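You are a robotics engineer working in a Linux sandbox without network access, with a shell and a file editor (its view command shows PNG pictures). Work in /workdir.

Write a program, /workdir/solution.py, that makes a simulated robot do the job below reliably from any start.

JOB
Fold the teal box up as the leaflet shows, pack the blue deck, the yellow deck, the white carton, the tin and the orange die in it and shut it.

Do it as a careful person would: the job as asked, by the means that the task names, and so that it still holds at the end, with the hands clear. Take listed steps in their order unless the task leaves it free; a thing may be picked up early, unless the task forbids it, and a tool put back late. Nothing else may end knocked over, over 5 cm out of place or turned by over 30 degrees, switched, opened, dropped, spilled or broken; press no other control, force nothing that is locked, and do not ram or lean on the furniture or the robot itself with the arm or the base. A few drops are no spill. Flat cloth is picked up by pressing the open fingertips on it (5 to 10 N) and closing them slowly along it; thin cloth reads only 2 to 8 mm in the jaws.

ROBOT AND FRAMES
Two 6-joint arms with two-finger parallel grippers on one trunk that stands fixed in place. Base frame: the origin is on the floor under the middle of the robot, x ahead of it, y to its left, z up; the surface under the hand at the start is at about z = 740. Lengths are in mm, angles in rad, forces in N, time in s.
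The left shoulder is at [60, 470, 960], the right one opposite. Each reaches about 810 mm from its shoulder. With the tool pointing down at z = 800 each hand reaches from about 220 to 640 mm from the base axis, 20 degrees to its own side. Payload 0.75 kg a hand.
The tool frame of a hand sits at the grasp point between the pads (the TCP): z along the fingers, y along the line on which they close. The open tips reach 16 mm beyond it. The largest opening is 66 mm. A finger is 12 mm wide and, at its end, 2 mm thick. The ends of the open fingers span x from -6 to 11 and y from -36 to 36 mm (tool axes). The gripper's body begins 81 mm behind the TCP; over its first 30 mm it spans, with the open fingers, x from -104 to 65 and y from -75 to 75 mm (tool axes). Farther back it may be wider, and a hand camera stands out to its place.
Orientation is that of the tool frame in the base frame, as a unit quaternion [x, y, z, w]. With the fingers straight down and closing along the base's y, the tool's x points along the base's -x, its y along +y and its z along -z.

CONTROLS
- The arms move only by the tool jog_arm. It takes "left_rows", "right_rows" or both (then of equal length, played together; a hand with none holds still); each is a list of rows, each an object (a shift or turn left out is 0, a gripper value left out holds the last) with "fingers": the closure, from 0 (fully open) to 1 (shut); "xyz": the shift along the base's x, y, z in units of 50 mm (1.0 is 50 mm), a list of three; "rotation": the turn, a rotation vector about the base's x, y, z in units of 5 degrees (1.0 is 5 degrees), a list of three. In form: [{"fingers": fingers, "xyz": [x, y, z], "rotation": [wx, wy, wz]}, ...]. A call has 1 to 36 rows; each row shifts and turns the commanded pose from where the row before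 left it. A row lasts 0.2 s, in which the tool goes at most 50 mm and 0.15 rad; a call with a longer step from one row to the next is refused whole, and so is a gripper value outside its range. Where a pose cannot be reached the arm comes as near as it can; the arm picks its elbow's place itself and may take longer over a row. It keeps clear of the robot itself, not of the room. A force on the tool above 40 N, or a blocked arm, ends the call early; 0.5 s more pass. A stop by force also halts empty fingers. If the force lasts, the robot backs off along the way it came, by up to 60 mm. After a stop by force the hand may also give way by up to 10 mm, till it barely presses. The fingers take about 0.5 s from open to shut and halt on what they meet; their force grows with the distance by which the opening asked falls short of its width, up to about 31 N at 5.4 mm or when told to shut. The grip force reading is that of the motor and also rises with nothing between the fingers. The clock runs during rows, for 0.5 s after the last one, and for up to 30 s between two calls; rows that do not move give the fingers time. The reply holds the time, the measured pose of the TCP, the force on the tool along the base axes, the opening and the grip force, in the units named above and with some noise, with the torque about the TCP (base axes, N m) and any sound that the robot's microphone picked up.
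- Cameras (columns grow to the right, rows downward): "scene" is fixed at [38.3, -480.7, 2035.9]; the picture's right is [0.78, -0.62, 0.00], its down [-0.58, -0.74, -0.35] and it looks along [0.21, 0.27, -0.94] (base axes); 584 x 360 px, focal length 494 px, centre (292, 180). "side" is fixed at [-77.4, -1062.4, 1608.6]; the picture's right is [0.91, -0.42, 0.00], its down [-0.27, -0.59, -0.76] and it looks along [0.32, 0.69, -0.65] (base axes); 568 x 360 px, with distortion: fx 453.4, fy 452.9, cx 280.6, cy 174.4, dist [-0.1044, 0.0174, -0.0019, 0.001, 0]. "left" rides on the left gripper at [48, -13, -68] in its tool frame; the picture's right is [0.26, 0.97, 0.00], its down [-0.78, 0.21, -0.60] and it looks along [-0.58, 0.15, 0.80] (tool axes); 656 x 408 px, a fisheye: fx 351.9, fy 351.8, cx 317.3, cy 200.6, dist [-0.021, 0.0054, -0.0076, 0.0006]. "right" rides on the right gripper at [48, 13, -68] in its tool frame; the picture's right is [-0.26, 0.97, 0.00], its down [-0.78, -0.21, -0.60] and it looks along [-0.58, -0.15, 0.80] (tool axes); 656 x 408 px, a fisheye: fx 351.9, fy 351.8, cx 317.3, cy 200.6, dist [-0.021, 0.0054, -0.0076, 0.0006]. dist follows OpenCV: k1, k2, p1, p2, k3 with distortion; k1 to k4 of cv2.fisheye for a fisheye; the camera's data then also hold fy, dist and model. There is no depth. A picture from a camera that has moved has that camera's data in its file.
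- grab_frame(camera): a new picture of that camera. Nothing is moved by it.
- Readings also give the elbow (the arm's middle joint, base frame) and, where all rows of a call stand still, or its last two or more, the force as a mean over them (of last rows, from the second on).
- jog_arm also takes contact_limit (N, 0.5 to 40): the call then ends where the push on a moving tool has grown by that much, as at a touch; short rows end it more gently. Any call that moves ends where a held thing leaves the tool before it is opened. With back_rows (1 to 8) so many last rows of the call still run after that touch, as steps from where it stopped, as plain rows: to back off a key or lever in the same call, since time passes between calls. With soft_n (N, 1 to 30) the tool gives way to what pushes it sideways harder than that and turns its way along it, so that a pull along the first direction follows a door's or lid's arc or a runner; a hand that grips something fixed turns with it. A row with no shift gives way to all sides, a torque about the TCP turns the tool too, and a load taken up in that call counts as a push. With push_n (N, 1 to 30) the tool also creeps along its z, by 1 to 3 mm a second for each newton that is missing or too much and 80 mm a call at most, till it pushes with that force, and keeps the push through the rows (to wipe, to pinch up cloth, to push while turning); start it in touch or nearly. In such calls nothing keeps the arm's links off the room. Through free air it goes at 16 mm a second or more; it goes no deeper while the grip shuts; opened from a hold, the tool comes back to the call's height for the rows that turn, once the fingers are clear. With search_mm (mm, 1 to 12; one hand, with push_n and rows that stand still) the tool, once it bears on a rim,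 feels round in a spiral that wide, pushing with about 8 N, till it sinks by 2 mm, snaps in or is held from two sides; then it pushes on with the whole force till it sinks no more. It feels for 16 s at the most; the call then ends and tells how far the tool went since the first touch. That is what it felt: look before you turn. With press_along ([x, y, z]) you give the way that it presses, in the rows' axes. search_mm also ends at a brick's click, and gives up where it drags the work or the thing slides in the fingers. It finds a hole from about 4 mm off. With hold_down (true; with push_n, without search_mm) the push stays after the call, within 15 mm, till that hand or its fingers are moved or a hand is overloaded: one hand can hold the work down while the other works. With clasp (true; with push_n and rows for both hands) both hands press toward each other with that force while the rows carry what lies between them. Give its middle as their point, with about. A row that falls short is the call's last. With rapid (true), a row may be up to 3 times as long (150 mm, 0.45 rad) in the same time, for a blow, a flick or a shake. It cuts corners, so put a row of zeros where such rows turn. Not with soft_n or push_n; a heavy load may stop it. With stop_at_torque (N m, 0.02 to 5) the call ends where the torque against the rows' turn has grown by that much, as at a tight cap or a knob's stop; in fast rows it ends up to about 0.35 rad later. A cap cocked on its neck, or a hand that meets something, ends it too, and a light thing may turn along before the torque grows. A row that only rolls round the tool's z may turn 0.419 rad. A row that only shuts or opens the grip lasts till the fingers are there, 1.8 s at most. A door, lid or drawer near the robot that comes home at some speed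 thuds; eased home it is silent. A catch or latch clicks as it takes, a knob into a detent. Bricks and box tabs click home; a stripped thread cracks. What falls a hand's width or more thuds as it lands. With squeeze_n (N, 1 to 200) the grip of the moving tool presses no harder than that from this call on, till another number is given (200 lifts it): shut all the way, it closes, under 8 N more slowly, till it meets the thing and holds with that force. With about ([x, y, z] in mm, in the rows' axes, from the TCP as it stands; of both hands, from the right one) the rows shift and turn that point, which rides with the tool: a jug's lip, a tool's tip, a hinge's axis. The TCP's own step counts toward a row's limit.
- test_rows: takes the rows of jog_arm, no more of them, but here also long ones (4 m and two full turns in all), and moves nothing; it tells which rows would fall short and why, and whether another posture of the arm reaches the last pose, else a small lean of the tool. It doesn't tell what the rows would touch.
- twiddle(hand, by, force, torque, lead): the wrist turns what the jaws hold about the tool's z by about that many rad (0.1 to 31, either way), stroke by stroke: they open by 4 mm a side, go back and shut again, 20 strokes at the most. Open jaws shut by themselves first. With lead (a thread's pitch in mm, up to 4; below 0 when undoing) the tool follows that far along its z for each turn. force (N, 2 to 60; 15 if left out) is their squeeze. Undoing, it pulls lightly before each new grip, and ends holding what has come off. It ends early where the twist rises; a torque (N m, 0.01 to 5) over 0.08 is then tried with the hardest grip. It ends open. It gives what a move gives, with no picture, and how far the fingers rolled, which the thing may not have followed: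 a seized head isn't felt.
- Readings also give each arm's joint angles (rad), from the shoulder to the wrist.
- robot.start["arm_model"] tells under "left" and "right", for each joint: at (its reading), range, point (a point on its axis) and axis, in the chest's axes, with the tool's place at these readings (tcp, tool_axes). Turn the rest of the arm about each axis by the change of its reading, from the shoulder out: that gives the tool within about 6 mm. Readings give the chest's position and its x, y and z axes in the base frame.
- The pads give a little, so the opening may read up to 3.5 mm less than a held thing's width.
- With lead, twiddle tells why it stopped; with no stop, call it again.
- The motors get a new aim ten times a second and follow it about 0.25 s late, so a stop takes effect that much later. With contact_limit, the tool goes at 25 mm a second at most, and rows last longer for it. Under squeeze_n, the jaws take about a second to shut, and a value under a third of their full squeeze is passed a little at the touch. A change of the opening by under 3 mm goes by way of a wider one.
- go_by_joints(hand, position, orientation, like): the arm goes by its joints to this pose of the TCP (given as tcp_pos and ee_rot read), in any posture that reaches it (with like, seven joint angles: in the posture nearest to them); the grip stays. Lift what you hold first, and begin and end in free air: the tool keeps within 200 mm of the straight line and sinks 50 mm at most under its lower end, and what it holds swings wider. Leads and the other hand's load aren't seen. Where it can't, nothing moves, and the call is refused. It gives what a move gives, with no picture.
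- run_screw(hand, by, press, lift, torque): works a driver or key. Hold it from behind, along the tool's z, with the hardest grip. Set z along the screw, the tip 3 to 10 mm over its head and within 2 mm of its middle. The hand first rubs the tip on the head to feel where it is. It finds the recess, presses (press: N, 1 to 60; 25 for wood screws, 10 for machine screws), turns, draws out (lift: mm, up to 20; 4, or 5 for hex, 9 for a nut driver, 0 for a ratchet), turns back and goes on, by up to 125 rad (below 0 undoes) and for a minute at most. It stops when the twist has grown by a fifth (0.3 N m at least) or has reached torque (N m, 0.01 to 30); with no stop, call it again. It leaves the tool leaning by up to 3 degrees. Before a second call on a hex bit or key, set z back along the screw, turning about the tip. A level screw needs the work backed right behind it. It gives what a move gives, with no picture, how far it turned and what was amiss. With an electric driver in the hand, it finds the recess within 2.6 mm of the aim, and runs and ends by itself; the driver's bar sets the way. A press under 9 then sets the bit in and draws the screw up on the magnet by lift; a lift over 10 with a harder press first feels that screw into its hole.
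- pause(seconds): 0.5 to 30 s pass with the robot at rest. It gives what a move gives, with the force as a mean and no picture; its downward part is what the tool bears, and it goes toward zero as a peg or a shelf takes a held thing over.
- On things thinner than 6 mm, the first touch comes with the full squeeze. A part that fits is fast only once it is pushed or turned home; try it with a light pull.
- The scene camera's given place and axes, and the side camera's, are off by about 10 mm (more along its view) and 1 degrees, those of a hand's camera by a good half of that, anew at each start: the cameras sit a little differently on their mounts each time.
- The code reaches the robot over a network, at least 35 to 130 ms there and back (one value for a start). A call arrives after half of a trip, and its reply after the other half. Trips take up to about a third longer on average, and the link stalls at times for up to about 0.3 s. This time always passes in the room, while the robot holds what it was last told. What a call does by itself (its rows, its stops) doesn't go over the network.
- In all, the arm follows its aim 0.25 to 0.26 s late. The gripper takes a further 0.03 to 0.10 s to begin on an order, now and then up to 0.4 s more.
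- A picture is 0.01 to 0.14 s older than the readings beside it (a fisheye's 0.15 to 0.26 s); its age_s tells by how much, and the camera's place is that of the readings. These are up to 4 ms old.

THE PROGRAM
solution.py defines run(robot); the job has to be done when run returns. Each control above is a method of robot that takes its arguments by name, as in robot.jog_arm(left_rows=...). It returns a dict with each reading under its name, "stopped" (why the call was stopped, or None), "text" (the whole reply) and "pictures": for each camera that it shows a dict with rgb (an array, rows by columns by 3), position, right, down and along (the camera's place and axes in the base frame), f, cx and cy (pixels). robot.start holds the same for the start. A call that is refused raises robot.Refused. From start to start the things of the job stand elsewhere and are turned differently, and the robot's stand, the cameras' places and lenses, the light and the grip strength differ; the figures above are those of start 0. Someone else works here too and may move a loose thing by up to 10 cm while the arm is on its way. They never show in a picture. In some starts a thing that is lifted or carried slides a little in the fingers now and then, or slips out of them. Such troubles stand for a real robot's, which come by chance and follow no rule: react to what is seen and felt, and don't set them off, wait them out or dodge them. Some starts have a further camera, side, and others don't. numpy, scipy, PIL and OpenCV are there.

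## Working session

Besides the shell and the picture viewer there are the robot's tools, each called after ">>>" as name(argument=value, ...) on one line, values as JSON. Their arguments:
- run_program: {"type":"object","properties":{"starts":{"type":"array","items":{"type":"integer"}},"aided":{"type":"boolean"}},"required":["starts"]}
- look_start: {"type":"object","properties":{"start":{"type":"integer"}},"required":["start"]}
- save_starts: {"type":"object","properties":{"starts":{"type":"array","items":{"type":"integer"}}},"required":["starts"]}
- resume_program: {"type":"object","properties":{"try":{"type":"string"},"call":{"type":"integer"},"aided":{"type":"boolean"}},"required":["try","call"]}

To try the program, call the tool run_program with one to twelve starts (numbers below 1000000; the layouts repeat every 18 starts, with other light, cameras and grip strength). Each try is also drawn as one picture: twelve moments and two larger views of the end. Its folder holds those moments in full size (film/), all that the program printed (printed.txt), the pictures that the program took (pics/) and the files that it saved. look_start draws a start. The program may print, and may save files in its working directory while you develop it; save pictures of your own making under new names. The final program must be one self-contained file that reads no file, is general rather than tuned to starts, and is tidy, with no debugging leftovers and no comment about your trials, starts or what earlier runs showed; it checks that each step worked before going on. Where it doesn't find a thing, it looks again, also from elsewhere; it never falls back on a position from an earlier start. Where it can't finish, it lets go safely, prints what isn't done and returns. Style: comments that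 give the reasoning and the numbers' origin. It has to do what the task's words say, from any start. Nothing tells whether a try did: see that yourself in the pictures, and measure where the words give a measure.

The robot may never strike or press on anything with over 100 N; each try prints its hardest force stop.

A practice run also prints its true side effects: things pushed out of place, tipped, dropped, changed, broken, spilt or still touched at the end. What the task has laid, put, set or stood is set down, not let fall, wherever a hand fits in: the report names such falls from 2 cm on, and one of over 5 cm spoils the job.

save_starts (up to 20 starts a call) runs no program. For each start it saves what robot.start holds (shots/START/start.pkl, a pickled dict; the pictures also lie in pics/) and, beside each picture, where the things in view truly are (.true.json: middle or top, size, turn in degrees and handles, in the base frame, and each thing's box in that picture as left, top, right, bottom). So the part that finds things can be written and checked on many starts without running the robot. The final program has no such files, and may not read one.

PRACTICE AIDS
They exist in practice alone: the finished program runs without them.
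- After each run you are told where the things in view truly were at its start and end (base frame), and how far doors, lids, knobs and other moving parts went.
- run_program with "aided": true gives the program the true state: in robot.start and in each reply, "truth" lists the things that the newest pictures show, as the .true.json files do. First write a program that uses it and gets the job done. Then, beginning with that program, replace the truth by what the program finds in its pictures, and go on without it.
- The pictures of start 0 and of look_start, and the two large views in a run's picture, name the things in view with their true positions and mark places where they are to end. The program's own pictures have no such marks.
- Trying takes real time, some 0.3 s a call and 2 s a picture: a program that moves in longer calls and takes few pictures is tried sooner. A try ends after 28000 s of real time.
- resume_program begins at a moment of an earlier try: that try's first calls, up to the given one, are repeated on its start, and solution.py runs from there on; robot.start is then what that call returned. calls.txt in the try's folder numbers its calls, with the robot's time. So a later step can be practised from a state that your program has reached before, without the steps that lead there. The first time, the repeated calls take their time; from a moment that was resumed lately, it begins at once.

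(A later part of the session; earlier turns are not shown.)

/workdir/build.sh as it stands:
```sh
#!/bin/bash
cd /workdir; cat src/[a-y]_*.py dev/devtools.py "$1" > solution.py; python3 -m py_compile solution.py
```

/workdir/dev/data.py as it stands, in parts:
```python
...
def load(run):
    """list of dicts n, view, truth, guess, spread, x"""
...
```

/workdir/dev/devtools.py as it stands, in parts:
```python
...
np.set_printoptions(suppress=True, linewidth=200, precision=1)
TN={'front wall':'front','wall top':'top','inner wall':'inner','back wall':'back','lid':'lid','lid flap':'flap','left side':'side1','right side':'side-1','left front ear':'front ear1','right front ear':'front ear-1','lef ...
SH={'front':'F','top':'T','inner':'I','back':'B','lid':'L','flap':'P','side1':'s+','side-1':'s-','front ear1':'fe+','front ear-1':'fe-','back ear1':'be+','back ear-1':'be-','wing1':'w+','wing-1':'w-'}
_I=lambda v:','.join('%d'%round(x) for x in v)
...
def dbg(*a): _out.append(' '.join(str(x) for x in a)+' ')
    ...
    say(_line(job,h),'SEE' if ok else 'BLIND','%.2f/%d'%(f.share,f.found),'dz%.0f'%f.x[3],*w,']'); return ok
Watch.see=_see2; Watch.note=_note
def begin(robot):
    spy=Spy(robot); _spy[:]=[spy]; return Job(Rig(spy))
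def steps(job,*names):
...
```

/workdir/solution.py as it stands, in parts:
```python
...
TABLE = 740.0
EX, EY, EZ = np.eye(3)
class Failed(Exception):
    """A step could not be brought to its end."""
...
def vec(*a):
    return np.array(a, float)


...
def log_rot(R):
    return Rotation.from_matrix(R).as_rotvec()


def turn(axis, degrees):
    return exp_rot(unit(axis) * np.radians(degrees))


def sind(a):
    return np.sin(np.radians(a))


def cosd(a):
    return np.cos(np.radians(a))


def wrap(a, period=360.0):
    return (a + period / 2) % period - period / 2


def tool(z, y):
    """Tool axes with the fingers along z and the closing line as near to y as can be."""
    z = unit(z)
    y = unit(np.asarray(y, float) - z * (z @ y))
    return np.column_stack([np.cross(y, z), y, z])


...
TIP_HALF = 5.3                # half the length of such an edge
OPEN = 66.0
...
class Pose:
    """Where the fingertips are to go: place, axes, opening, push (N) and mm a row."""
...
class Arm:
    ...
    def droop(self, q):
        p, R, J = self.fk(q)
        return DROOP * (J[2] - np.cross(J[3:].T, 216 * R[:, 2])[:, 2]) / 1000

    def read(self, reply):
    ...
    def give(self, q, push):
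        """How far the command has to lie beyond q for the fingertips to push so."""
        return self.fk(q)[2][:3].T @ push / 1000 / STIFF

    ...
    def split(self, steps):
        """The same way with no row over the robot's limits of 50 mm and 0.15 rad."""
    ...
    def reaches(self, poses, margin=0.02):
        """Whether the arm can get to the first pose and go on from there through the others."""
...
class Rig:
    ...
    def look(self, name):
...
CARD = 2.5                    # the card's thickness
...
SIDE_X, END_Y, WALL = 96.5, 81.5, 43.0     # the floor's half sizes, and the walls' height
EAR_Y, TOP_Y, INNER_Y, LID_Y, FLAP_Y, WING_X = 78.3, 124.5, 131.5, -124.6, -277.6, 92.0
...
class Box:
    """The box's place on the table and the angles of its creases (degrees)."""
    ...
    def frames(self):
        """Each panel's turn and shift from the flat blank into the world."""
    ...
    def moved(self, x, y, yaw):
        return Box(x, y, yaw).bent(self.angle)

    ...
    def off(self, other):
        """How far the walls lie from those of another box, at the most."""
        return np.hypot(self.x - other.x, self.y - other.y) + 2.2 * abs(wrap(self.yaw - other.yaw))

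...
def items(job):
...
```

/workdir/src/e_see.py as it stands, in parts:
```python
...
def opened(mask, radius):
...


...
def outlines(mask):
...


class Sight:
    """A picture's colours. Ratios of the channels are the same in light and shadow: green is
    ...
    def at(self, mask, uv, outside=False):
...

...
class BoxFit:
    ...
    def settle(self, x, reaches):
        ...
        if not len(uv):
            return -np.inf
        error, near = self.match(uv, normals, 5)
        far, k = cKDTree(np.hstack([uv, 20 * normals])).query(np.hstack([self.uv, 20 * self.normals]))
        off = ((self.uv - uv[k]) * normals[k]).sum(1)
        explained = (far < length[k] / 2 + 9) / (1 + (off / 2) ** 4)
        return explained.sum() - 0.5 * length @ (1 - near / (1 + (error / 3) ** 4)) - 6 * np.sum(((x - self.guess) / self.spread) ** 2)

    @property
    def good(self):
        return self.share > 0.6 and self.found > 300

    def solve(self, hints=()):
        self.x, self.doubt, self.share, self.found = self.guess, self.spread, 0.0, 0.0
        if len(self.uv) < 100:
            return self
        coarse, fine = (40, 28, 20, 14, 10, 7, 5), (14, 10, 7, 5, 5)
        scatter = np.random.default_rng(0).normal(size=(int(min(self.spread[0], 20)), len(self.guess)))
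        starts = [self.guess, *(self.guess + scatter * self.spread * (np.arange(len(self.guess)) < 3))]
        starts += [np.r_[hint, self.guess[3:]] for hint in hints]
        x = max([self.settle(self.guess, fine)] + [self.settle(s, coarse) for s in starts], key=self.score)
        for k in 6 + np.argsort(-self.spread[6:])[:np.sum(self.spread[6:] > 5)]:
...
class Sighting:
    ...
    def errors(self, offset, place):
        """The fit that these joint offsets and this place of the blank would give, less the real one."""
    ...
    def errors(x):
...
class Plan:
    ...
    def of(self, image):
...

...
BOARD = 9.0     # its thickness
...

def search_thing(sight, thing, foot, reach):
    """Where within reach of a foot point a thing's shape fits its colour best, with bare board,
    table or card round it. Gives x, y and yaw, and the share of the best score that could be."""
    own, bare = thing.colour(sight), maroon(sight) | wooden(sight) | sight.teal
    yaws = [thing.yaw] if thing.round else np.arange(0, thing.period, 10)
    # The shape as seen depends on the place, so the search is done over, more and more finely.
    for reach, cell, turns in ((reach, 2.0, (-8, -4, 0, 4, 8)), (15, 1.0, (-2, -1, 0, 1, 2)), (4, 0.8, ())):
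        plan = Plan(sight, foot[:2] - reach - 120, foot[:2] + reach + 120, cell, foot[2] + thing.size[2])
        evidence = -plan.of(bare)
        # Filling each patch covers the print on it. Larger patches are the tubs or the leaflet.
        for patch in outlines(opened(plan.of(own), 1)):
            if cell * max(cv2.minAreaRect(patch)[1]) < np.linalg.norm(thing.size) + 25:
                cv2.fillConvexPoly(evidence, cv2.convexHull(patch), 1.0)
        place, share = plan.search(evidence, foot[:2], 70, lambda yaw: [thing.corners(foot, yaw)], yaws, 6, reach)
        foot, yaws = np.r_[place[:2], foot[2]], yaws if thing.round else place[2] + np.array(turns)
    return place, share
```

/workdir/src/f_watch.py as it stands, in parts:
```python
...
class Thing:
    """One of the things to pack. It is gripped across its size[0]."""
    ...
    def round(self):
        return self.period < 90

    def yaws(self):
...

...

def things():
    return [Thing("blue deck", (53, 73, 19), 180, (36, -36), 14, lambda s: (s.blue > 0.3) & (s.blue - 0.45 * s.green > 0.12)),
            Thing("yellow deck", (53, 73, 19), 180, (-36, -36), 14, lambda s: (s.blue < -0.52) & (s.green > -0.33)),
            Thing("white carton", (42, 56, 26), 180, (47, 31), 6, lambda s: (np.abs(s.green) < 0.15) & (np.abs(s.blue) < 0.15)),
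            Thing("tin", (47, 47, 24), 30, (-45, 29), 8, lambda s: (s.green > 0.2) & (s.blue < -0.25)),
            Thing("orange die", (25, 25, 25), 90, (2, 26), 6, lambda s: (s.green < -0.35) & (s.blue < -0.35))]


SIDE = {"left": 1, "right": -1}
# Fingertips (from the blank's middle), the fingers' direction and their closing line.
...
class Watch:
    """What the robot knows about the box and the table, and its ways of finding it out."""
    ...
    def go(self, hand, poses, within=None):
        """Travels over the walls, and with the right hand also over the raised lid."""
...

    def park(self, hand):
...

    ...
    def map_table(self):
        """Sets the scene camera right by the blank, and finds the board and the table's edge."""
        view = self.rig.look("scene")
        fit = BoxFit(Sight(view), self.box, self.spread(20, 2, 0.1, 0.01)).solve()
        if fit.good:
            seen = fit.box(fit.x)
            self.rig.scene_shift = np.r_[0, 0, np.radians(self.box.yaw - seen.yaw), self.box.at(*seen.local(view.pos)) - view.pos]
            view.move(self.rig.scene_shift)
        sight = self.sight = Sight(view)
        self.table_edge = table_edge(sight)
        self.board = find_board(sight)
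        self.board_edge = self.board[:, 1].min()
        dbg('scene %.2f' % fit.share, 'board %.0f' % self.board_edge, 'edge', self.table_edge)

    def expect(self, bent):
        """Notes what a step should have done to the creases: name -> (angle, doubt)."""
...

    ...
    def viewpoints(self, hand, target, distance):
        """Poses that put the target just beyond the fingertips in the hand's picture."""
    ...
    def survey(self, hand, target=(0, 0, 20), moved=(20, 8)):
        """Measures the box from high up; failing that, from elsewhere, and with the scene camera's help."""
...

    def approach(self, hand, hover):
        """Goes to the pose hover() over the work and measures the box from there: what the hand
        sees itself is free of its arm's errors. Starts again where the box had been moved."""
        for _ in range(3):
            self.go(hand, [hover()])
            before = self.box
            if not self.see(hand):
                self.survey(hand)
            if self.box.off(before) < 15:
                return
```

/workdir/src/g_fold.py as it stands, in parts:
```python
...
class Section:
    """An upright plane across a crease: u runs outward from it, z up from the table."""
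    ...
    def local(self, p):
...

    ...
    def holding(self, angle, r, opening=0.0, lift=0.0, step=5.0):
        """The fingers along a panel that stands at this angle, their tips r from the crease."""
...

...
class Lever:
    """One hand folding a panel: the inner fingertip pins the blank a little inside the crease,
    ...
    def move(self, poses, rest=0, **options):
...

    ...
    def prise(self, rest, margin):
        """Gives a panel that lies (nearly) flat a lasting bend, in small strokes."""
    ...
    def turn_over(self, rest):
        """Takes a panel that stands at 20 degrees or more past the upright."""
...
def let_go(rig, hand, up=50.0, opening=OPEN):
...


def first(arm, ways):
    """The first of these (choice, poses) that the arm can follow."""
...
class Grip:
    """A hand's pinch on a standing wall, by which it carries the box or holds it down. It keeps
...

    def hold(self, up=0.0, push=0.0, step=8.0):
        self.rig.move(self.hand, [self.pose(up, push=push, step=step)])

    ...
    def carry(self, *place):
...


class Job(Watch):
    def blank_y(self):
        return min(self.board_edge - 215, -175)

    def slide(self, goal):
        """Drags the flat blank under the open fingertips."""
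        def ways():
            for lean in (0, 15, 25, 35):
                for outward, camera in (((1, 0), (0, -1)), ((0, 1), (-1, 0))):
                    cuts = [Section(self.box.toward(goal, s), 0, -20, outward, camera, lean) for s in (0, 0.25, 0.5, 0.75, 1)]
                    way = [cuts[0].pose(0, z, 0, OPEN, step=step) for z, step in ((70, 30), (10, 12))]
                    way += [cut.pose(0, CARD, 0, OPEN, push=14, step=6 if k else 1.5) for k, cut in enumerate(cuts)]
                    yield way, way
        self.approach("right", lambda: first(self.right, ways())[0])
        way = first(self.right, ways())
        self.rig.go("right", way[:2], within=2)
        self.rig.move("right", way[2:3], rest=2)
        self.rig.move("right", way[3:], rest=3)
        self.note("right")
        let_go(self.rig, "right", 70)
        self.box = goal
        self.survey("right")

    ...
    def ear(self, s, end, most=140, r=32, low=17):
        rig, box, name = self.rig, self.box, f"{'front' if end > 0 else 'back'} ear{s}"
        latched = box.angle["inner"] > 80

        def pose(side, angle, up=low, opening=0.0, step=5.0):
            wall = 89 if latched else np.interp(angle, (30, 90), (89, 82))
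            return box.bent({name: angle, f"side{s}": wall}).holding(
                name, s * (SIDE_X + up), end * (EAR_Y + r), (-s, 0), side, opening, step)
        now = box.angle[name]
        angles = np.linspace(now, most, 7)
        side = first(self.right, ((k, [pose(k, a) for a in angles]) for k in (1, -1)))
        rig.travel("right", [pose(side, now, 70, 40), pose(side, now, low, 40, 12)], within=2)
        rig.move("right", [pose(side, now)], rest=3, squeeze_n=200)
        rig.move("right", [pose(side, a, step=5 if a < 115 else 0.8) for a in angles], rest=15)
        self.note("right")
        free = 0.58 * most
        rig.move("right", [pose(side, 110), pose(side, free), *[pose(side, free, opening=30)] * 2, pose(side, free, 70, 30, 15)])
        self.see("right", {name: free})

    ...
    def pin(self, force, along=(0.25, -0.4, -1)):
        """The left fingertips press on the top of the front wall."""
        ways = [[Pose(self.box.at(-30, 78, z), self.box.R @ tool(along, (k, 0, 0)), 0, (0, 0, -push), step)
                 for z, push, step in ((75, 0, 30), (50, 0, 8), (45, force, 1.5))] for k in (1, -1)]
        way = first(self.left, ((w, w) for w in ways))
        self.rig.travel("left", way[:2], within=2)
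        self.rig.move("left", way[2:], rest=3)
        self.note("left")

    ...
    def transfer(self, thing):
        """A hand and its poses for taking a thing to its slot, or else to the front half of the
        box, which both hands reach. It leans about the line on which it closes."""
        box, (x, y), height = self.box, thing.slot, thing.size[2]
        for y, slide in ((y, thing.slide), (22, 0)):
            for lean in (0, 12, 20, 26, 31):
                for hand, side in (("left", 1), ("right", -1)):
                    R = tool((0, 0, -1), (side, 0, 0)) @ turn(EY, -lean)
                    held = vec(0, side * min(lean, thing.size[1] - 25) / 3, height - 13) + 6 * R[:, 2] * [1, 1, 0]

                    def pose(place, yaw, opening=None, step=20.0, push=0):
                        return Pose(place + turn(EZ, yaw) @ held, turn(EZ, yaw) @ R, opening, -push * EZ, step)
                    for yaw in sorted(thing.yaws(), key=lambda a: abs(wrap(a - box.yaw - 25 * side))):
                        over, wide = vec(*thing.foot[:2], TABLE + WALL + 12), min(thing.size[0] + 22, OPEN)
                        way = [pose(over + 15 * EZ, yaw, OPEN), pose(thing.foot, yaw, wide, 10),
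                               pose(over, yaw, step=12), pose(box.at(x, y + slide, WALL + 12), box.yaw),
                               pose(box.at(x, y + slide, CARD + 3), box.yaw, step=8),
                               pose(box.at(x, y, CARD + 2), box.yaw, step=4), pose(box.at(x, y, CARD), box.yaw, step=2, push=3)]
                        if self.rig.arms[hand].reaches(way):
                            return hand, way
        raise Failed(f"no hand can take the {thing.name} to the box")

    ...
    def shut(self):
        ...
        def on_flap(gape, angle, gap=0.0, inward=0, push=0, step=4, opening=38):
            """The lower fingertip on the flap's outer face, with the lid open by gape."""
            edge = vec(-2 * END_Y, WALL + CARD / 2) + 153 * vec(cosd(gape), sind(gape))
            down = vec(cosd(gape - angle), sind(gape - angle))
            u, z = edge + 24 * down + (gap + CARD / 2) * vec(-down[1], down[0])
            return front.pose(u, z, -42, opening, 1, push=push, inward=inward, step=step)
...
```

```bash
cd /workdir; python3 - <<'E'
p='/workdir/src/f_watch.py'; s=open(p).read()
a=s.index('def things():'); b=s.index('SIDE = {')
s=s[:a]+'''def things():
    return [Thing("blue deck", (53, 73, 19), 180, (36, -36), 14, lambda s: (s.blue > 0.22) & (s.blue - 0.45 * s.green > 0.13) & (s.green > 0.1)),
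            Thing("yellow deck", (53, 73, 19), 180, (-36, -36), 14, lambda s: (s.blue < -0.5) & (s.green > -0.27)),
            Thing("white carton", (42, 56, 26), 180, (47, 31), 6, lambda s: (np.abs(s.green - 0.03) < 0.17) & (np.abs(s.blue - 0.06) < 0.2)),
            Thing("tin", (47, 47, 24), 30, (-45, 29), 8, lambda s: (s.green > 0.15) & (s.blue < -0.2)),
            Thing("orange die", (25, 25, 25), 90, (2, 26), 6, lambda s: (s.green < -0.35) & (s.blue < -0.33))]


'''+s[b:]
s=s.replace('''        dbg('scene %.2f\'''','''        for thing in self.things:
            thing.foot = np.r_[self.board.mean(0), TABLE + BOARD]
            self.locate(thing, 170)
        dbg('scene %.2f\'''')
s=s[:s.index('    def approach(')]+'''    def approach(self, hand, hover, target=(0, 0, 20)):
        """Goes to the pose hover() over the work and measures the box from there: what the hand
        sees itself is free of its arm's errors. Starts again where the box had been moved."""
        for _ in range(3):
            self.go(hand, [hover()])
            before = self.box
            if not self.see(hand, (6, 2.5)):
                self.survey(hand, target)
                self.go(hand, [hover()])
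            if self.box.off(before) < 20:
                return

    def ground(self, place):
        """The height of what a thing at this place stands on."""
        if np.all(np.abs(self.box.local([*place[:2], 0])[:2]) < (SIDE_X, END_Y)):
            return TABLE + CARD
        return TABLE + BOARD * (cv2.pointPolygonTest(self.board, tuple(place[:2]), True) > -3)

    def locate(self, thing, reach):
        """Looks for a thing in the last picture, so far round its last place."""
        place, share = search_thing(self.sight, thing, thing.foot, reach, self.table_edge)
        foot = np.r_[place[:2], self.ground(place)]
        if foot[2] != thing.foot[2]:
            place, share = search_thing(self.sight, thing, foot, 20, self.table_edge)
        self.share = share
        if share > 0.5:
            thing.foot, thing.yaw = np.r_[place[:2], foot[2]], place[2]
        return share > 0.5

    def hunt(self, thing):
        """Looks for a thing from high up: at its last place, in the box, and round the board."""
        middle = self.board.mean(0)
        for place in (thing.foot[:2], self.box.place[:2], *(self.board + middle) / 2, *(1.4 * self.board - 0.4 * middle)):
            for pose in list(self.viewpoints("left", np.r_[place, TABLE], 330))[:1]:
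                self.go("left", [pose])
                self.sight = Sight(self.rig.look("left"))
                if self.locate(thing, 400):
                    return
        self.park("left")
        self.sight = Sight(self.rig.look("scene"))
        if not self.locate(thing, 500):
            raise Failed(f"the {thing.name} can't be found")
'''
open(p,'w').write(s)

p='/workdir/src/e_see.py'; s=open(p).read()
s=s.replace('def search_thing(sight, thing, foot, reach):','def search_thing(sight, thing, foot, reach, table_edge):')
s=s.replace('outlines(opened(plan.of(own), 1))','outlines(opened(plan.of(own) * (plan.places[..., 0] > table_edge + 20), 1))')
open(p,'w').write(s)

p='/workdir/src/g_fold.py'; s=open(p).read()
s=s.replace('''    def hold(self, up=0.0''','''    @property
    def holds(self):
        dbg('g%.1f' % self.rig.arms[self.hand].opening)
        return self.rig.arms[self.hand].opening > 0.7 or 'MOCK' in globals()

    def hold(self, up=0.0''')
s=s[:s.index('class Job(Watch):')]
open(p,'w').write(s.rstrip()+'\n')
E
cat > src/h_job.py <<'E'


class Job(Watch):
    """The steps of the leaflet, the packing and the shutting."""

    grip = None

    def blank_y(self):
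        return min(self.board_edge - 215, -175)

    def slide(self, x, y):
        """Drags the flat blank under the open fingertips."""
        def way():
            def ways():
                for lean in (0, 15, 25, 35):
                    for outward, camera in (((1, 0), (0, -1)), ((0, 1), (-1, 0))):
                        start, end = (Section(box, 0, -40, outward, camera, lean) for box in (self.box, self.box.moved(x, y, self.box.yaw)))
                        poses = [start.pose(0, 70, 0, OPEN, step=30), start.pose(0, 10, 0, OPEN, step=12),
                                 start.pose(0, CARD, 0, OPEN, push=12, step=1.5), end.pose(0, CARD, 0, OPEN, push=12, step=6)]
                        yield poses, poses
            return first(self.right, ways())
        self.approach("right", lambda: way()[0])
        poses = way()
        self.rig.go("right", poses[:2], within=2)
        self.rig.move("right", poses[2:3], rest=2)
        self.rig.move("right", poses[3:], rest=3)
        let_go(self.rig, "right", 70)
        self.box = self.box.moved(x, y, self.box.yaw)
        self.survey("right")

    def lay_out(self):
        for _ in range(3):
            if np.linalg.norm((self.box.at(SIDE_X, 0) - self.right.shoulder)[:2]) > 520:
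                self.slide(368, min(self.box.y, self.blank_y() - 5))

    def lever_cut(self, s):
        def ways():
            for lean in (0, 12, 20):
                for y in (-10, -30, 15, -45, 40):
                    for camera in (-1, 1):
                        cut = Section(self.box, s * SIDE_X, y, (s, 0), (0, camera), -camera * lean)
                        yield cut, [cut.pose(54, 70, -4, OPEN, 1), cut.pose(54, -8, -4, OPEN, 1),
                                    cut.pose(-34, 0, 38, 30, -1), cut.pose(-34, 0, 38, 12, -1)]
        return first(self.right, ways())

    def lever(self, s, margin):
        name = f"side{s}"
        rest, lever = self.box.angle[name], Lever(self.rig, "right", self.lever_cut(s), WALL)
        try:
            if rest < 19:
                lever.prise(rest, margin)
            else:
                lever.turn_over(rest)
        except Slipped:
            dbg('slipped')
        let_go(self.rig, "right", 70)
        self.expect({name: (rest + (20 if rest < 19 else 35), 20)})
        if not self.see("right", (12, 3)):
            self.survey("right")

    def roll_wall(self, s, place):
        rig, name = self.rig, f"side{s}"
        start = max(self.box.angle[name], 75)

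        def arc(grip, angles, opening=0.0, box=None):
            return [grip.cut(box).holding(a, 17, opening, 1) for a in angles]
        grips = [Grip(rig, "right", self.box, s * SIDE_X, y, camera, -camera * lean)
                 for lean in (0, 15, 25) for y in (-10, -35) for camera in (-1, 1)]
        grip = first(self.right, ((g, [g.cut().holding(start, 75)] + arc(g, (start, 90)) + arc(g, (90, 143), box=Box(*place))) for g in grips))
        self.go("right", [grip.cut().holding(start, 70, 50, step=30), grip.cut().holding(start, 17, 50, 1, 12)], within=2.5)
        rig.move("right", arc(grip, [start]), rest=3, squeeze_n=200)
        if grip.holds:
            grip.carry(*place)
            rig.move("right", arc(grip, (100, 115, 130, 143)), rest=22)
            rig.move("right", arc(grip, (125, 105, 88)))
        let_go(rig, "right", 70, 46)
        self.box = grip.box
        self.expect({name: (80, 20)})
        self.survey("right", moved=(12, 4))

    def side_wall(self, s, place):
        name = f"side{s}"
        self.approach("right", lambda: self.lever_cut(s).pose(WALL + 5, 70, -4, OPEN, 1, step=30))
        for k in range(10):
            if self.box.angle[name] < 50:
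                self.lever(s, min(4 + 2 * k, 8))
            else:
                self.roll_wall(s, place)
                if self.box.angle[name] > 70 and self.box.off(Box(*place)) < 40:
                    return
        raise Failed("a side wall would not stay up")

    def side_walls(self):
        self.lay_out()
        self.side_wall(1, (max(397, self.table_edge + 155), self.blank_y(), 0))
        self.side_wall(-1, (382, self.blank_y(), 0))

    def roll_ear(self, s, end, latched):
        rig, box, name = self.rig, self.box, f"{'front' if end > 0 else 'back'} ear{s}"
        most, r, low = (160, 38, 20) if latched else (140, 32, 17)

        def pose(side, angle, up=low, opening=0.0, step=5.0):
            wall = 89 if latched else np.interp(angle, (30, 90), (89, 82))
            return box.bent({name: angle, f"side{s}": wall}).holding(
                name, s * (SIDE_X + up), end * (EAR_Y + r), (-s, 0), side, opening, step)
        now = box.angle[name]
        angles = np.linspace(now, most, 7)
        side = first(self.right, ((k, [pose(k, a) for a in angles]) for k in (1, -1)))
        self.go("right", [pose(side, now, 70, 40), pose(side, now, low, 40, 12)], within=2)
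        rig.move("right", [pose(side, now)], rest=3, squeeze_n=200)
        rig.move("right", [pose(side, a, step=5 if a < 115 else 0.8) for a in angles], rest=15)
        self.note("right")
        free = 0.58 * most
        rig.move("right", [pose(side, 110), pose(side, free), *[pose(side, free, opening=30)] * 2, pose(side, free, 70, 30, 15)])
        self.expect({name: (max(now, 55), 20)})
        self.survey("right", (s * 30, end * 30, 20), (4, 2) if latched else (20, 8))

    def ear(self, s, end, least, latched=False):
        name = f"{'front' if end > 0 else 'back'} ear{s}"
        for _ in range(3):
            if self.box.angle[name] < least:
                self.roll_ear(s, end, latched)
        if self.box.angle[name] < least - 12:
            raise Failed("an ear would not stay folded")

    def ears(self):
        for s, end in ((1, 1), (1, -1), (-1, -1), (-1, 1)):
            self.ear(s, end, 62)

    def take_hold(self, hand, spots, place):
        """Pinches a wall at the first of these spots in reach, and carries the box to a place."""
        for _ in range(3):
            grips = (Grip(self.rig, hand, self.box, *spot) for spot in spots)
            grip = self.grip = first(self.rig.arms[hand], ((g, [g.pose(60), g.pose(), g.pose(box=Box(*place))]) for g in grips))
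            grip.take()
            if grip.holds:
                grip.carry(*place)
                self.box = grip.box
            if grip.holds:
                return grip
            let_go(self.rig, hand, 70, 46)
            self.survey(hand)
        raise Failed("the box can't be held")

    def front_cut(self, x=-55, lean=0):
        return Section(self.box, x, END_Y, (0, 1), (-1, 0), lean)

    def raise_front(self):
        rig, left = self.rig, self.left
        grip = self.take_hold("right", [(-SIDE_X, -30, 1, lean) for lean in (-30, -20, -40)],
                              (max(395, self.table_edge + 112), min(self.board_edge - 215, -165), 0))

        def outer(u, z, tilt=-40, opening=OPEN, step=5, lean=0):
            return self.front_cut(lean=lean).pose(u, z, tilt, opening, 1, step=step)
        self.approach("left", lambda: outer(100, 90, step=30))
        grip.hold(32)
        rig.go("left", [outer(100, 70, step=30), outer(100, 18, step=12)], within=2.5)
        rig.move("left", [outer(88, 8), outer(70, 7)])
        grip.wall = 78
        grip.hold(push=15, step=3)
        rig.move("left", [outer(70 * cosd(a), 70 * sind(a)) for a in (10, 25, 40, 55, 70)])
        self.note("left")
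        grip.hold(push=4)
        self.box = grip.box = self.box.moved(388, min(self.board_edge - 122, -100), 0)
        rig.play({"left": left.plan([outer(8, 72, opening=40, step=6, lean=10)]), "right": self.right.plan([grip.pose(push=4, step=6)])})
        grip.wall = 89
        grip.hold(push=20)
        self.expect({"front": (72, 9), "top": (12, 8), "inner": (0, 3), "front ear1": (85, 5), "front ear-1": (88, 5)})
        self.see("left", (6, 2.5))
        rig.move("left", [outer(-3.5 - 30 * sind(a), 47 + 30 * cosd(a), -40 + a / 9, 32, 3, 10) for a in (0, 20, 40, 60, 80, 90)], rest=8)
        self.note("left")
        rig.move("left", [outer(-20, 75, -32, 32, lean=10), outer(35, 105, -30, 20, 15, 10), outer(70, 110, -30, OPEN, 15, 10)])
        self.expect({"front": (51, 20), "top": (34, 12), "inner": (2, 4), "front ear1": (82, 5), "front ear-1": (86, 5)})
        if not self.see("left"):
            self.survey("left")

    def roll_over(self):
        rig, cut = self.rig, self.front_cut(-52, 10)

        def inner(u, z, tilt, opening, push=(0, 0), step=4):
            pose = cut.pose(u, z, tilt, opening, -1, step=step)
            pose.push = push[0] * cut.out + push[1] * EZ
            return pose
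        rig.go("left", [inner(70, 95, -25, 0, step=10), inner(65, 52, -25, 0, step=10)])
        rig.move("left", [inner(73 * cosd(a), 73 * sind(a), t, o) for a, t, o in ((50, -25, 0), (62, -30, 0), (75, -38, 28), (90, -44, 56))])
        rig.move("left", [inner(-24, 69, -46, 60, (-2, 0))])
        rig.move("left", [inner(-35, 55, -42, 56, (0, -5))], squeeze_n=25)
        self.note("left")
        rig.move("left", [inner(u, z, tilt, (2.5 - u) / cosd(tilt), (0, -push), 3)
                          for u, z, tilt, push in ((-37, 38, -24, 8), (-32, 25, -10, 7), (-27, 14, -2, 7), (-26, 3, 0, 10))], rest=2)
        self.note("left")
        rig.move("left", [inner(-26, 3, 0, 28, (0, -3)), inner(-17, 3, 0, 18, (0, -2), 2)], squeeze_n=200)
        rig.move("left", [inner(-8, 3, 0, 9, (0, -2), 1.5)], rest=2)
        rig.move("left", [inner(-5, 3, 0, 3, (0, 0), 1.5)], rest=2)
        self.note("left")
        rig.move("left", [cut.pose(-3.5, 5, 0, 30)] * 2 + [cut.pose(-3.5, 60, -8, 36, step=15), cut.pose(0, 100, -15, OPEN, step=15)])
        self.expect({"front": (89, 20), "top": (83, 5), "inner": (96, 5), "front ear1": (89, 1), "front ear-1": (89, 1), "side1": (90, 2), "side-1": (89, 2)})
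        if not self.see("left"):
            self.survey("left")

    def pin(self, force, x=-30, along=(0.25, -0.4, -1)):
        """The left fingertips press on the top of the front wall."""
        ways = [[Pose(self.box.at(x, 78, z), self.box.R @ tool(along, (k, 0, 0)), 0, (0, 0, -push), step)
                 for z, push, step in ((75, 0, 30), (50, 0, 8), (45, force, 1.5))] for k in (1, -1)]
        way = first(self.left, ((w, w) for w in ways))
        self.go("left", way[:2], within=2)
        self.rig.move("left", way[2:], rest=3)
        self.note("left")

    def front_wall(self):
        for _ in range(3):
            clicks = self.rig.clicks
            self.raise_front()
            if self.box.angle["front"] > 30:
                self.roll_over()
            for x in (-30, 10, -55):
                if self.box.angle["front"] > 75 and (x == -30 or self.rig.clicks < clicks + 2):
                    self.pin(22, x)
            self.grip.hold()
            let_go(self.rig, "right", 80, 46)
            if self.box.angle["front"] > 75:
                self.expect({"front": (89.5, 0.3), "top": (83, 0.3), "inner": (96, 0.3), "front ear1": (89.5, 0.3),
                             "front ear-1": (89.5, 0.3), "side1": (90.5, 1), "side-1": (89.5, 1)})
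                return self.survey("right", (0, -30, 20), (6, 2))
            self.park("left")
            self.survey("right")
        raise Failed("the front wall would not roll over")

    def back_ears(self):
        for s in (-1, 1):
            self.ear(s, -1, 85, True)
        let_go(self.rig, "left", 40, 0)

    def stand_off(self, hand):
        """Takes a hand away from over the box, to its own side."""
        s = SIDE[hand]
        if s * self.box.local(self.rig.arms[hand].p)[1] < 220:
            self.go(hand, [Pose(self.box.at(-20, s * 260, 230), self.box.R @ tool((0, -0.55 * s, -1), (0, 1, 0)), OPEN)])

    def survey_lid(self, x=0):
        self.survey("right", (x, -150, 70), (5, 2))

    def lift_lid(self):
        rig, grip = self.rig, self.grip

        def outer(u, z, tilt=-48, step=8):
            return Section(self.box, -35, -END_Y, (0, -1), (-1, 0)).pose(u, z, tilt, OPEN, 1, step=step)
        self.approach("right", lambda: outer(243, 90, step=30))
        grip.hold(32)
        rig.go("right", [outer(243, 70, step=30), outer(243, 18, step=12)], within=2.5)
        rig.move("right", [outer(230, 7, step=5), outer(208, 7, step=5)])
        grip.hold(push=20, step=3)
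        rig.move("right", [outer(208 * cosd(a), 208 * sind(a), np.interp(a, (20, 90), (-48, -25))) for a in (10, 20, 30, 40)])
        rig.move("right", [outer(170 * cosd(a), 170 * sind(a), -35) for a in (55, 70, 85, 100, 105)], rest=15)
        self.note("right")
        rig.move("right", [outer(170 * cosd(a), 170 * sind(a), -35) for a in (90, 70, 50)] + [outer(150, 140, -35), outer(190, 230, -35, 20)])
        self.expect({"back": (34, 15), "lid": (13, 8), "flap": (0, 3), "wing1": (0, 2), "wing-1": (0, 2)})
        self.survey_lid()

    def raise_lid(self):
        self.stand_off("right")
        self.take_hold("left", [(-45, 78, -1, lean) for lean in (10, 18, 25)], (405, min(self.board_edge - 115, -100), 0))
        for _ in range(3):
            self.lift_lid()
            if self.box.angle["back"] > 22:
                return
        raise Failed("the back wall would not come up")

    def roll_wing(self, s):
        rig, name = self.rig, f"wing{s}"
        back, lid = self.box.angle["back"], self.box.angle["lid"]
        way = [(self.box.angle[name], back, lid), (35, (back + 70) / 2, lid), (70, 72, 12), (95, 87, 5), (130, 66, 8), (100, 55, 10), (68, 47, 11)]

        def pose(side, slant, angles, out=0.0, opening=0.0, step=5.0):
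            along = vec(-s * sind(slant), cosd(slant))
            return self.box.bent(dict(zip((name, "back", "lid"), angles))).holding(
                name, *(vec(s * (WING_X + 22), LID_Y - 113) - out * along), along, side, opening, step)
        k = first(self.right, (((side, slant), [pose(side, slant, way[0], 50)] + [pose(side, slant, w) for w in way])
                               for slant in (20, 14, 8, 0, -8) for side in (1, -1)))
        self.go("right", [pose(*k, way[0], 50, 56, 30), pose(*k, way[0], 0, 56, 12)], within=2)
        rig.move("right", [pose(*k, way[0])], rest=3, squeeze_n=200)
        rig.move("right", [pose(*k, w) for w in way[1:4]], rest=10)
        rig.move("right", [pose(*k, way[4], step=3)], rest=15)
        self.note("right")
        rig.move("right", [pose(*k, w) for w in way[5:]] + [pose(*k, way[-1], 0, 30)] * 2 + [pose(*k, way[-1], 60, 30, 15)])
        self.expect({name: (55, 22), "back": (38, 5), "lid": (11, 4), "flap": (0, 4)})
        self.survey_lid(s * 40)

    def crease_wing(self, s):
        rig, name = self.rig, f"wing{s}"
        R, t = self.box.frames()["lid"]
        rest = self.box.angle[name]

        def pose(side, tilt, span, ask=None, back=0.0, gap=0.0, step=3.0):
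            across, outward = R @ vec(s * sind(tilt), 0, cosd(tilt)), R @ vec(s * cosd(tilt), 0, -sind(tilt))
            along = cosd(11) * R[:, 1] - sind(11) * outward
            corner = R @ vec(s * (WING_X - 33), LID_Y - 105 - back, -CARD / 2) + t
            return Pose(corner + TIP_HALF * outward + (span / 2 - gap) * across, tool(along, side * across),
                        span if ask is None else ask, step=step)

        def span(tilt):
            # The wing's edge stays on the same spot of the pad, 8 mm from its inboard side.
            ahead = 33 * sind(tilt)
            return ahead + np.sqrt(36 ** 2 - (33 * cosd(tilt) - 8) ** 2) + CARD / 2
        edge = vec(33 + 36 * cosd(rest), 36 * sind(rest))
        start = np.degrees(np.arctan2(*edge) - np.arcsin(8 / np.linalg.norm(edge)))
        tilts = np.linspace(start, 0, 6)
        gap = (OPEN - span(start)) / 2
        side = first(self.right, ((k, [pose(k, start, OPEN, back=100)] + [pose(k, a, 40) for a in tilts]) for k in (1, -1)))
        self.go("right", [pose(side, start, OPEN, None, b, gap, step) for b, step in ((100, 30), (0, 12))], within=2)
        rig.move("right", [pose(side, start, span(start), 14)], rest=3, squeeze_n=200)
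        rig.move("right", [pose(side, a, span(a), 14) for a in tilts[1:]] + [pose(side, 0, 15, 14)], rest=10)
        self.note("right")
        rig.move("right", [pose(side, 0, 56, gap=5), pose(side, 0, 56, None, 100, 5, 15)])
        self.expect({name: (85, 12), "back": (self.box.angle["back"], 4), "lid": (self.box.angle["lid"], 4)})
        self.survey_lid(s * 40)

    def wings(self):
        for s in (1, -1):
            for _ in range(4):
                angle = self.box.angle[f"wing{s}"]
                if angle < 55:
                    self.roll_wing(s)
                elif angle < 82:
                    self.crease_wing(s)
            if self.box.angle[f"wing{s}"] < 70:
                raise Failed("a wing of the lid would not stay folded")

    def roll_flap(self):
        rig, box = self.rig, self.box

        def pose(side, low, angle, back=0.0, opening=0.0):
            bent = box.bent({"back": box.angle["back"] - low, "flap": angle})
            return bent.holding("flap", 0, FLAP_Y - 12 - back, (0, 1), side, opening, 6)
        low, now = box.angle["back"] + box.angle["lid"] - 30, box.angle["flap"]
        way = [(0, now), (low / 2, max(now, 30)), (low, 70), (low, 105)]
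        side = first(self.right, ((k, [pose(k, *w) for w in way]) for k in (1, -1)))
        self.go("right", [pose(side, 0, now, 60, 50), pose(side, 0, now, 0, 50)], within=2)
        rig.move("right", [pose(side, 0, now)], rest=3, squeeze_n=200)
        rig.move("right", [pose(side, *w) for w in way], rest=10)
        self.note("right")
        rig.move("right", [pose(side, low, 65), pose(side, 0, 58), *[pose(side, 0, 58, 0, 30)] * 2, pose(side, 0, 58, 60, 30)])
        self.expect({"flap": (45, 20), "back": (32, 5), "lid": (13, 4)})
        self.survey_lid()

    def flap(self):
        for _ in range(3):
            self.roll_flap()
            if self.box.angle["flap"] > 42:
                return
        raise Failed("the tuck flap would not stay folded")

    def set_down(self):
        self.stand_off("right")
        self.grip.carry(max(350, self.table_edge + 60), min(self.board_edge - 102, -60), 0)
        self.box = self.box.moved(*self.grip.box.place)
        let_go(self.rig, "left", 70, 40)
        self.survey("left", moved=(10, 3))

    def carrying(self, thing, hand, lean, yaw, y, slide):
        """Poses that take a thing from its place to y in the line of its slot."""
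        box, x, side = self.box, thing.slot[0], SIDE[hand]
        R = tool(-EZ, side * EX) @ turn(EY, -lean)
        held = vec(0, side * min(lean, thing.size[1] - 25) / 3, thing.size[2] - 13) + 6 * R[:, 2] * [1, 1, 0]

        def pose(place, yaw, opening=None, step=20.0, push=0):
            return Pose(place + turn(EZ, yaw) @ held, turn(EZ, yaw) @ R, opening, -push * EZ, step)
        over = vec(*thing.foot[:2], TABLE + WALL + 12)
        return [pose(over + 15 * EZ, yaw, OPEN), pose(thing.foot, yaw, min(thing.size[0] + 22, OPEN), 10),
                pose(over, yaw, step=12), pose(box.at(x, y + slide, WALL + 12), box.yaw),
                pose(box.at(x, y + slide, CARD + 3), box.yaw, step=8),
                pose(box.at(x, y, CARD + 2), box.yaw, step=4), pose(box.at(x, y, CARD), box.yaw, step=2, push=3)]

    def transfer(self, thing):
        """A hand and its way of taking a thing to its slot, or else to the front half of the box,
        which both hands reach. It leans about the line on which it closes."""
        for y, slide in ((thing.slot[1], thing.slide), (22, 0)):
            for lean in (0, 12, 20, 26, 31):
                for hand, side in SIDE.items():
                    for yaw in sorted(thing.yaws(), key=lambda a: abs(wrap(a - self.box.yaw - 25 * side))):
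                        if self.rig.arms[hand].reaches(self.carrying(thing, hand, lean, yaw, y, slide)):
                            return hand, lean, yaw, y, slide
        raise Failed(f"no hand can take the {thing.name} to the box")

    def stow(self, thing):
        rig, plan = self.rig, self.transfer(thing)
        hand, before = plan[0], thing.foot
        arm = rig.arms[hand]
        self.stand_off("right" if hand == "left" else "left")
        self.go(hand, self.carrying(thing, *plan)[:1])
        self.sight = Sight(rig.look(hand))
        if not self.locate(thing, 130):
            self.stand_off("right")
            return self.hunt(thing)
        plan = self.transfer(thing)
        take = self.carrying(thing, *plan)[1]
        if plan[0] != hand or np.linalg.norm(thing.foot - before) > 15 or np.linalg.norm(log_rot(take.R @ arm.R.T)) > 0.35:
            return
        dbg(*plan[:2])
        rig.go(hand, [Pose(take.p + up * EZ, take.R, take.opening, step=step) for up, step in ((50, 30), (30, 10))], within=2)
        rig.move(hand, [take])
        rig.move(hand, [Pose(take.p, take.R, 0)], rest=3, squeeze_n=200)
        dbg('w%.0f' % arm.opening)

        def holds():
            return abs(arm.opening - thing.size[0] + 2) < 6 or 'MOCK' in globals()
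        if holds():
            rig.move(hand, self.carrying(thing, *plan)[2:4], loaded=True)
        if holds():
            arm.settle()
            self.see(hand)
            way = self.carrying(thing, *plan)
            rig.move(hand, way[3:], loaded=True, rest=2)
            thing.foot, thing.yaw = self.box.at(thing.slot[0], plan[3], CARD), self.box.yaw
        p, R, wide = arm.p, arm.R, min(arm.opening + 8, OPEN)
        rig.move(hand, [Pose(p, R, wide, step=2)] * 3 + [Pose(p + 30 * EZ, R, step=10), Pose(vec(*p[:2], TABLE + 90), R, OPEN)])
        self.see(hand)
        if not self.locate(thing, 130):
            self.stand_off("right")
            self.hunt(thing)

    def stowed(self, thing, within):
        return (np.abs(self.box.local(thing.foot)[:2] - thing.slot).max() < within
                and (thing.round or abs(wrap(thing.yaw - self.box.yaw, thing.period)) < 2 * within))

    def pack(self):
        for thing in self.things:
            for _ in range(8):
                if not self.stowed(thing, 9):
                    self.stow(thing)
            if not self.stowed(thing, 15):
                raise Failed(f"the {thing.name} is not in its place in the box")

    def tuck(self):
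        rig, left, right = self.rig, self.left, self.right
        self.stand_off("right")
        self.pin(22, along=(0.2, -0.8, -1))
        back = Section(self.box, -30, -END_Y, (0, -1), (-1, 0))

        def behind(u, z, opening=0.0, tilt=-48, step=8, inward=0):
            return back.pose(u, z, tilt, opening, -1, step=step, inward=inward)
        self.go("right", [behind(215, 170, step=30), behind(205, 70, step=20)])
        rig.move("right", [behind(150 * cosd(a), 150 * sind(a)) for a in (25, 40, 55, 70, 88)])
        rig.move("right", [behind(-15, 105, 30, step=5), behind(-30, 88, 50, -45, 4)])
        rig.move("right", [behind(-40, 72, 60, -45, 3)])
        front = self.front_cut(-30, 8)
        rig.move("left", [Pose(left.p + 5 * EZ, left.R, step=4), front.pose(45, 80, -42, 0, step=15), front.pose(70, 120, -50, OPEN, step=15)])
        self.expect({"back": (91, 1), "lid": (52, 6), "flap": (self.box.angle["flap"], 5)})
        self.see("left", (3, 1))
        front = self.front_cut(-30, 8)

        def on_flap(gape, angle, gap=0.0, inward=0, push=0, step=4, opening=38):
            """The lower fingertip on the flap's outer face, with the lid open by gape."""
            edge = vec(-2 * END_Y, WALL + CARD / 2) + 153 * vec(cosd(gape), sind(gape))
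            down = vec(cosd(gape - angle), sind(gape - angle))
            u, z = edge + 24 * down + (gap + CARD / 2) * vec(-down[1], down[0])
            return front.pose(u, z, -42, opening, 1, push=push, inward=inward, step=step)
        gape, rest = 180 - self.box.angle["back"] - self.box.angle["lid"], self.box.angle["flap"]
        rig.go("left", [on_flap(gape, rest, 35, step=20), on_flap(gape, rest, 8, step=10)], within=2)

        def both(poses, inward):
            rig.play({"left": left.plan(poses), "right": right.plan([behind(-40, 72, 60, -45, inward=inward)])})
        both([on_flap(gape, rest, -1, 2, 2)], 2)
        both([on_flap(gape - 2, rest + 15, 0, 7, 5, 2)], 7)
        both([on_flap(28, 92, 0, 8, 4, 3)], 8)
        both([on_flap(19, 112, 0, 9, 3, 3)], 9)
        self.note("left")
        both([on_flap(14, 112, 0, 9, 2, 2)], 9)
        both([front.pose(-17, 52, -22, 38, 1, push=4, inward=8, step=2)], 8)
        self.note("left")
        both([front.pose(-11, 50, -8, 38, 1, push=6, inward=4, step=2)], 5)
        both([front.pose(-4, 51, 0, 42, 1, push=5, step=2), front.pose(-4, 45, 0, 42, 1, push=8, step=1)], 3)
        self.note("left")
        rig.move("right", [behind(-25, 90, 60, -45), behind(60, 170, 60, -35, 20)])
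        rig.move("left", [front.pose(-4, 60, 0, 42, 1), front.pose(50, 130, -30, OPEN, step=15)], rest=10)
        self.expect({"back": (88, 3), "lid": (90, 18), "flap": (87, 8), "wing1": (95, 1), "wing-1": (95, 1)})
        self.survey("left", moved=(6, 2))

    def shut(self):
        self.tuck()
        self.park("left")
        self.park("right")
E
python3 - <<'E'
p='/workdir/dev/devtools.py'; s=open(p).read()
s=s.replace("Watch.see=_see2;","""_locate=Watch.locate
def _locate2(job,thing,reach):
    ok=_locate(job,thing,reach); spy=job.rig.robot; t=spy.truth.get(thing.name) if thing.name in spy.fresh else None
    dbg('<%s %.2f'%(thing.name.split()[0][:4],job.share),_I([*job.box.local(thing.foot)[:2],wrap(thing.yaw-job.box.yaw,thing.period)]) if reach!=170 else '',*(['e'+_I([*(thing.foot[:2]-t['centre'][:2]),0 if thing.round else wrap(thing.yaw-t['yaw'],thing.period)])+(' tilt%d'%t['tilt'] if t['tilt']>2 else '')] if t else []),'>'); return ok
Watch.locate=_locate2
Watch.see=_see2;""")
open(p,'w').write(s)
E
cat > exp/all.py <<'E'

ALL=('calibrate','side_walls','ears','front_wall','back_ears','raise_lid','wings','flap','set_down','pack','shut')
def run(robot):
    steps(begin(robot),*ALL)
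E
cat > dev/mock.py <<'E'
# dry run: perfect arms, truth for vision.  mock.py START
import sys,os,pickle,runpy,numpy as np,io,contextlib,json
os.makedirs('/tmp/mock',exist_ok=True); os.chdir('/tmp/mock')
G=runpy.run_path('/workdir/solution.py'); G=G['run'].__globals__
s=int(sys.argv[1]); st=pickle.load(open(f'/workdir/shots/{s}/start.pkl','rb'))
th={}
for c in ['scene','side','left','right']:
    for t in json.load(open(f'/workdir/shots/{s}/pics/000_{c}.true.json'))['things']: th[t['name']]=t
class Rb:
    start=st
    class Refused(Exception): pass
    def __getattr__(s,n):
        def f(**k):
            for h in('left','right'):
                rows=k.get(h+'_rows',[]); assert len(rows)<=36
                for r in rows: assert np.linalg.norm(r['xyz'])<1 and np.linalg.norm(r['rotation'])*5<8.59,r
            return dict(stopped=None,text='',pictures={k['camera']:st['pictures'][k['camera']]} if 'camera' in k else {})
        return f
play=G['Rig'].play
def play2(self,plans,**o):
    r=play(self,plans,**o)
    for h in plans:
        a=self.arms[h]; a.q=a.order+a.droop(a.q)-a.slack-a.give(a.q,a.push); a.opening=a.opening_asked; a.grip=10
    return r
G['Rig'].play=play2; G['MOCK']=True; G['calibrate_mount']=lambda *a,**k:None; G['save']=lambda *a:None; G['Sight']=lambda v:None
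W=G['Watch']
def cal(j):
    t=th['teal box']; j.box=G['Box'](*t['centre'][:2],G['wrap'](t['yaw']-180))
    j.board_edge=[2,14,4,8,158,-105,97,53,53,58,58,51,99,51,152,42,8,58][s]; j.table_edge=[232,230,182,232,282,226,182,182,230,186,286,186,186,186,182,186,286,190][s]
    for t in j.things: u=th[t.name]; t.foot=np.r_[u['centre'][:2],749.]; t.yaw=u['yaw']
    j.park('left'); j.park('right')
REAL={55:81,45:56,85:91}
def see(j,hand,*a,**k):
    for n,d in j.doubt.items():
        if d>=12 and 'side' not in n:
            a=j.box.angle[n]; j.box.angle[n]=72 if 'wing' in n and a==55 else 92 if 'back ear' in n and a>60 else REAL.get(a,a)
        j.doubt[n]=min(d,3)
    return True
W.calibrate=cal; W.see=see; W.locate=lambda *a:True
vp=W.viewpoints
def vp2(j,h,t,d):
    r=list(vp(j,h,t,d))
    if not r: print('noview',h,t.round(),end=' ')
    return r
W.viewpoints=vp2
G['run'](Rb()); print('mock ok')
E
cat > dev/mockall.sh <<'E'
#!/bin/bash
for s in ${@:-$(seq 0 17)}; do echo $s; done | xargs -P2 -I{} sh -c 'echo {} $(OMP_NUM_THREADS=1 python3 /workdir/dev/mock.py {} 2>&1 | grep -E "mock ok|noview|Error|Failed|, in " | tail -4 | sed "s/.*line //; s/sol.//" | tr "\n" " " | cut -c1-220)' | sort -n
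E
./build.sh exp/all.py; time dev/mockall.sh
```

```text
0 mock ok
1 mock ok
2 mock ok
3 mock ok
4 mock ok
5 401, in move 272, in plan raise Failed(f"the {self.name} arm can't reach {to.p.round()}") Failed: the left arm can't reach [ 340. -194. 768.]
6 mock ok
7 mock ok
8 mock ok
9 mock ok
10 mock ok
11 mock ok
12 mock ok
13 mock ok
14 mock ok
15 mock ok
16 mock ok
17 mock ok
real	1m35.566s
user	3m6.049s
sys	0m1.133s
```

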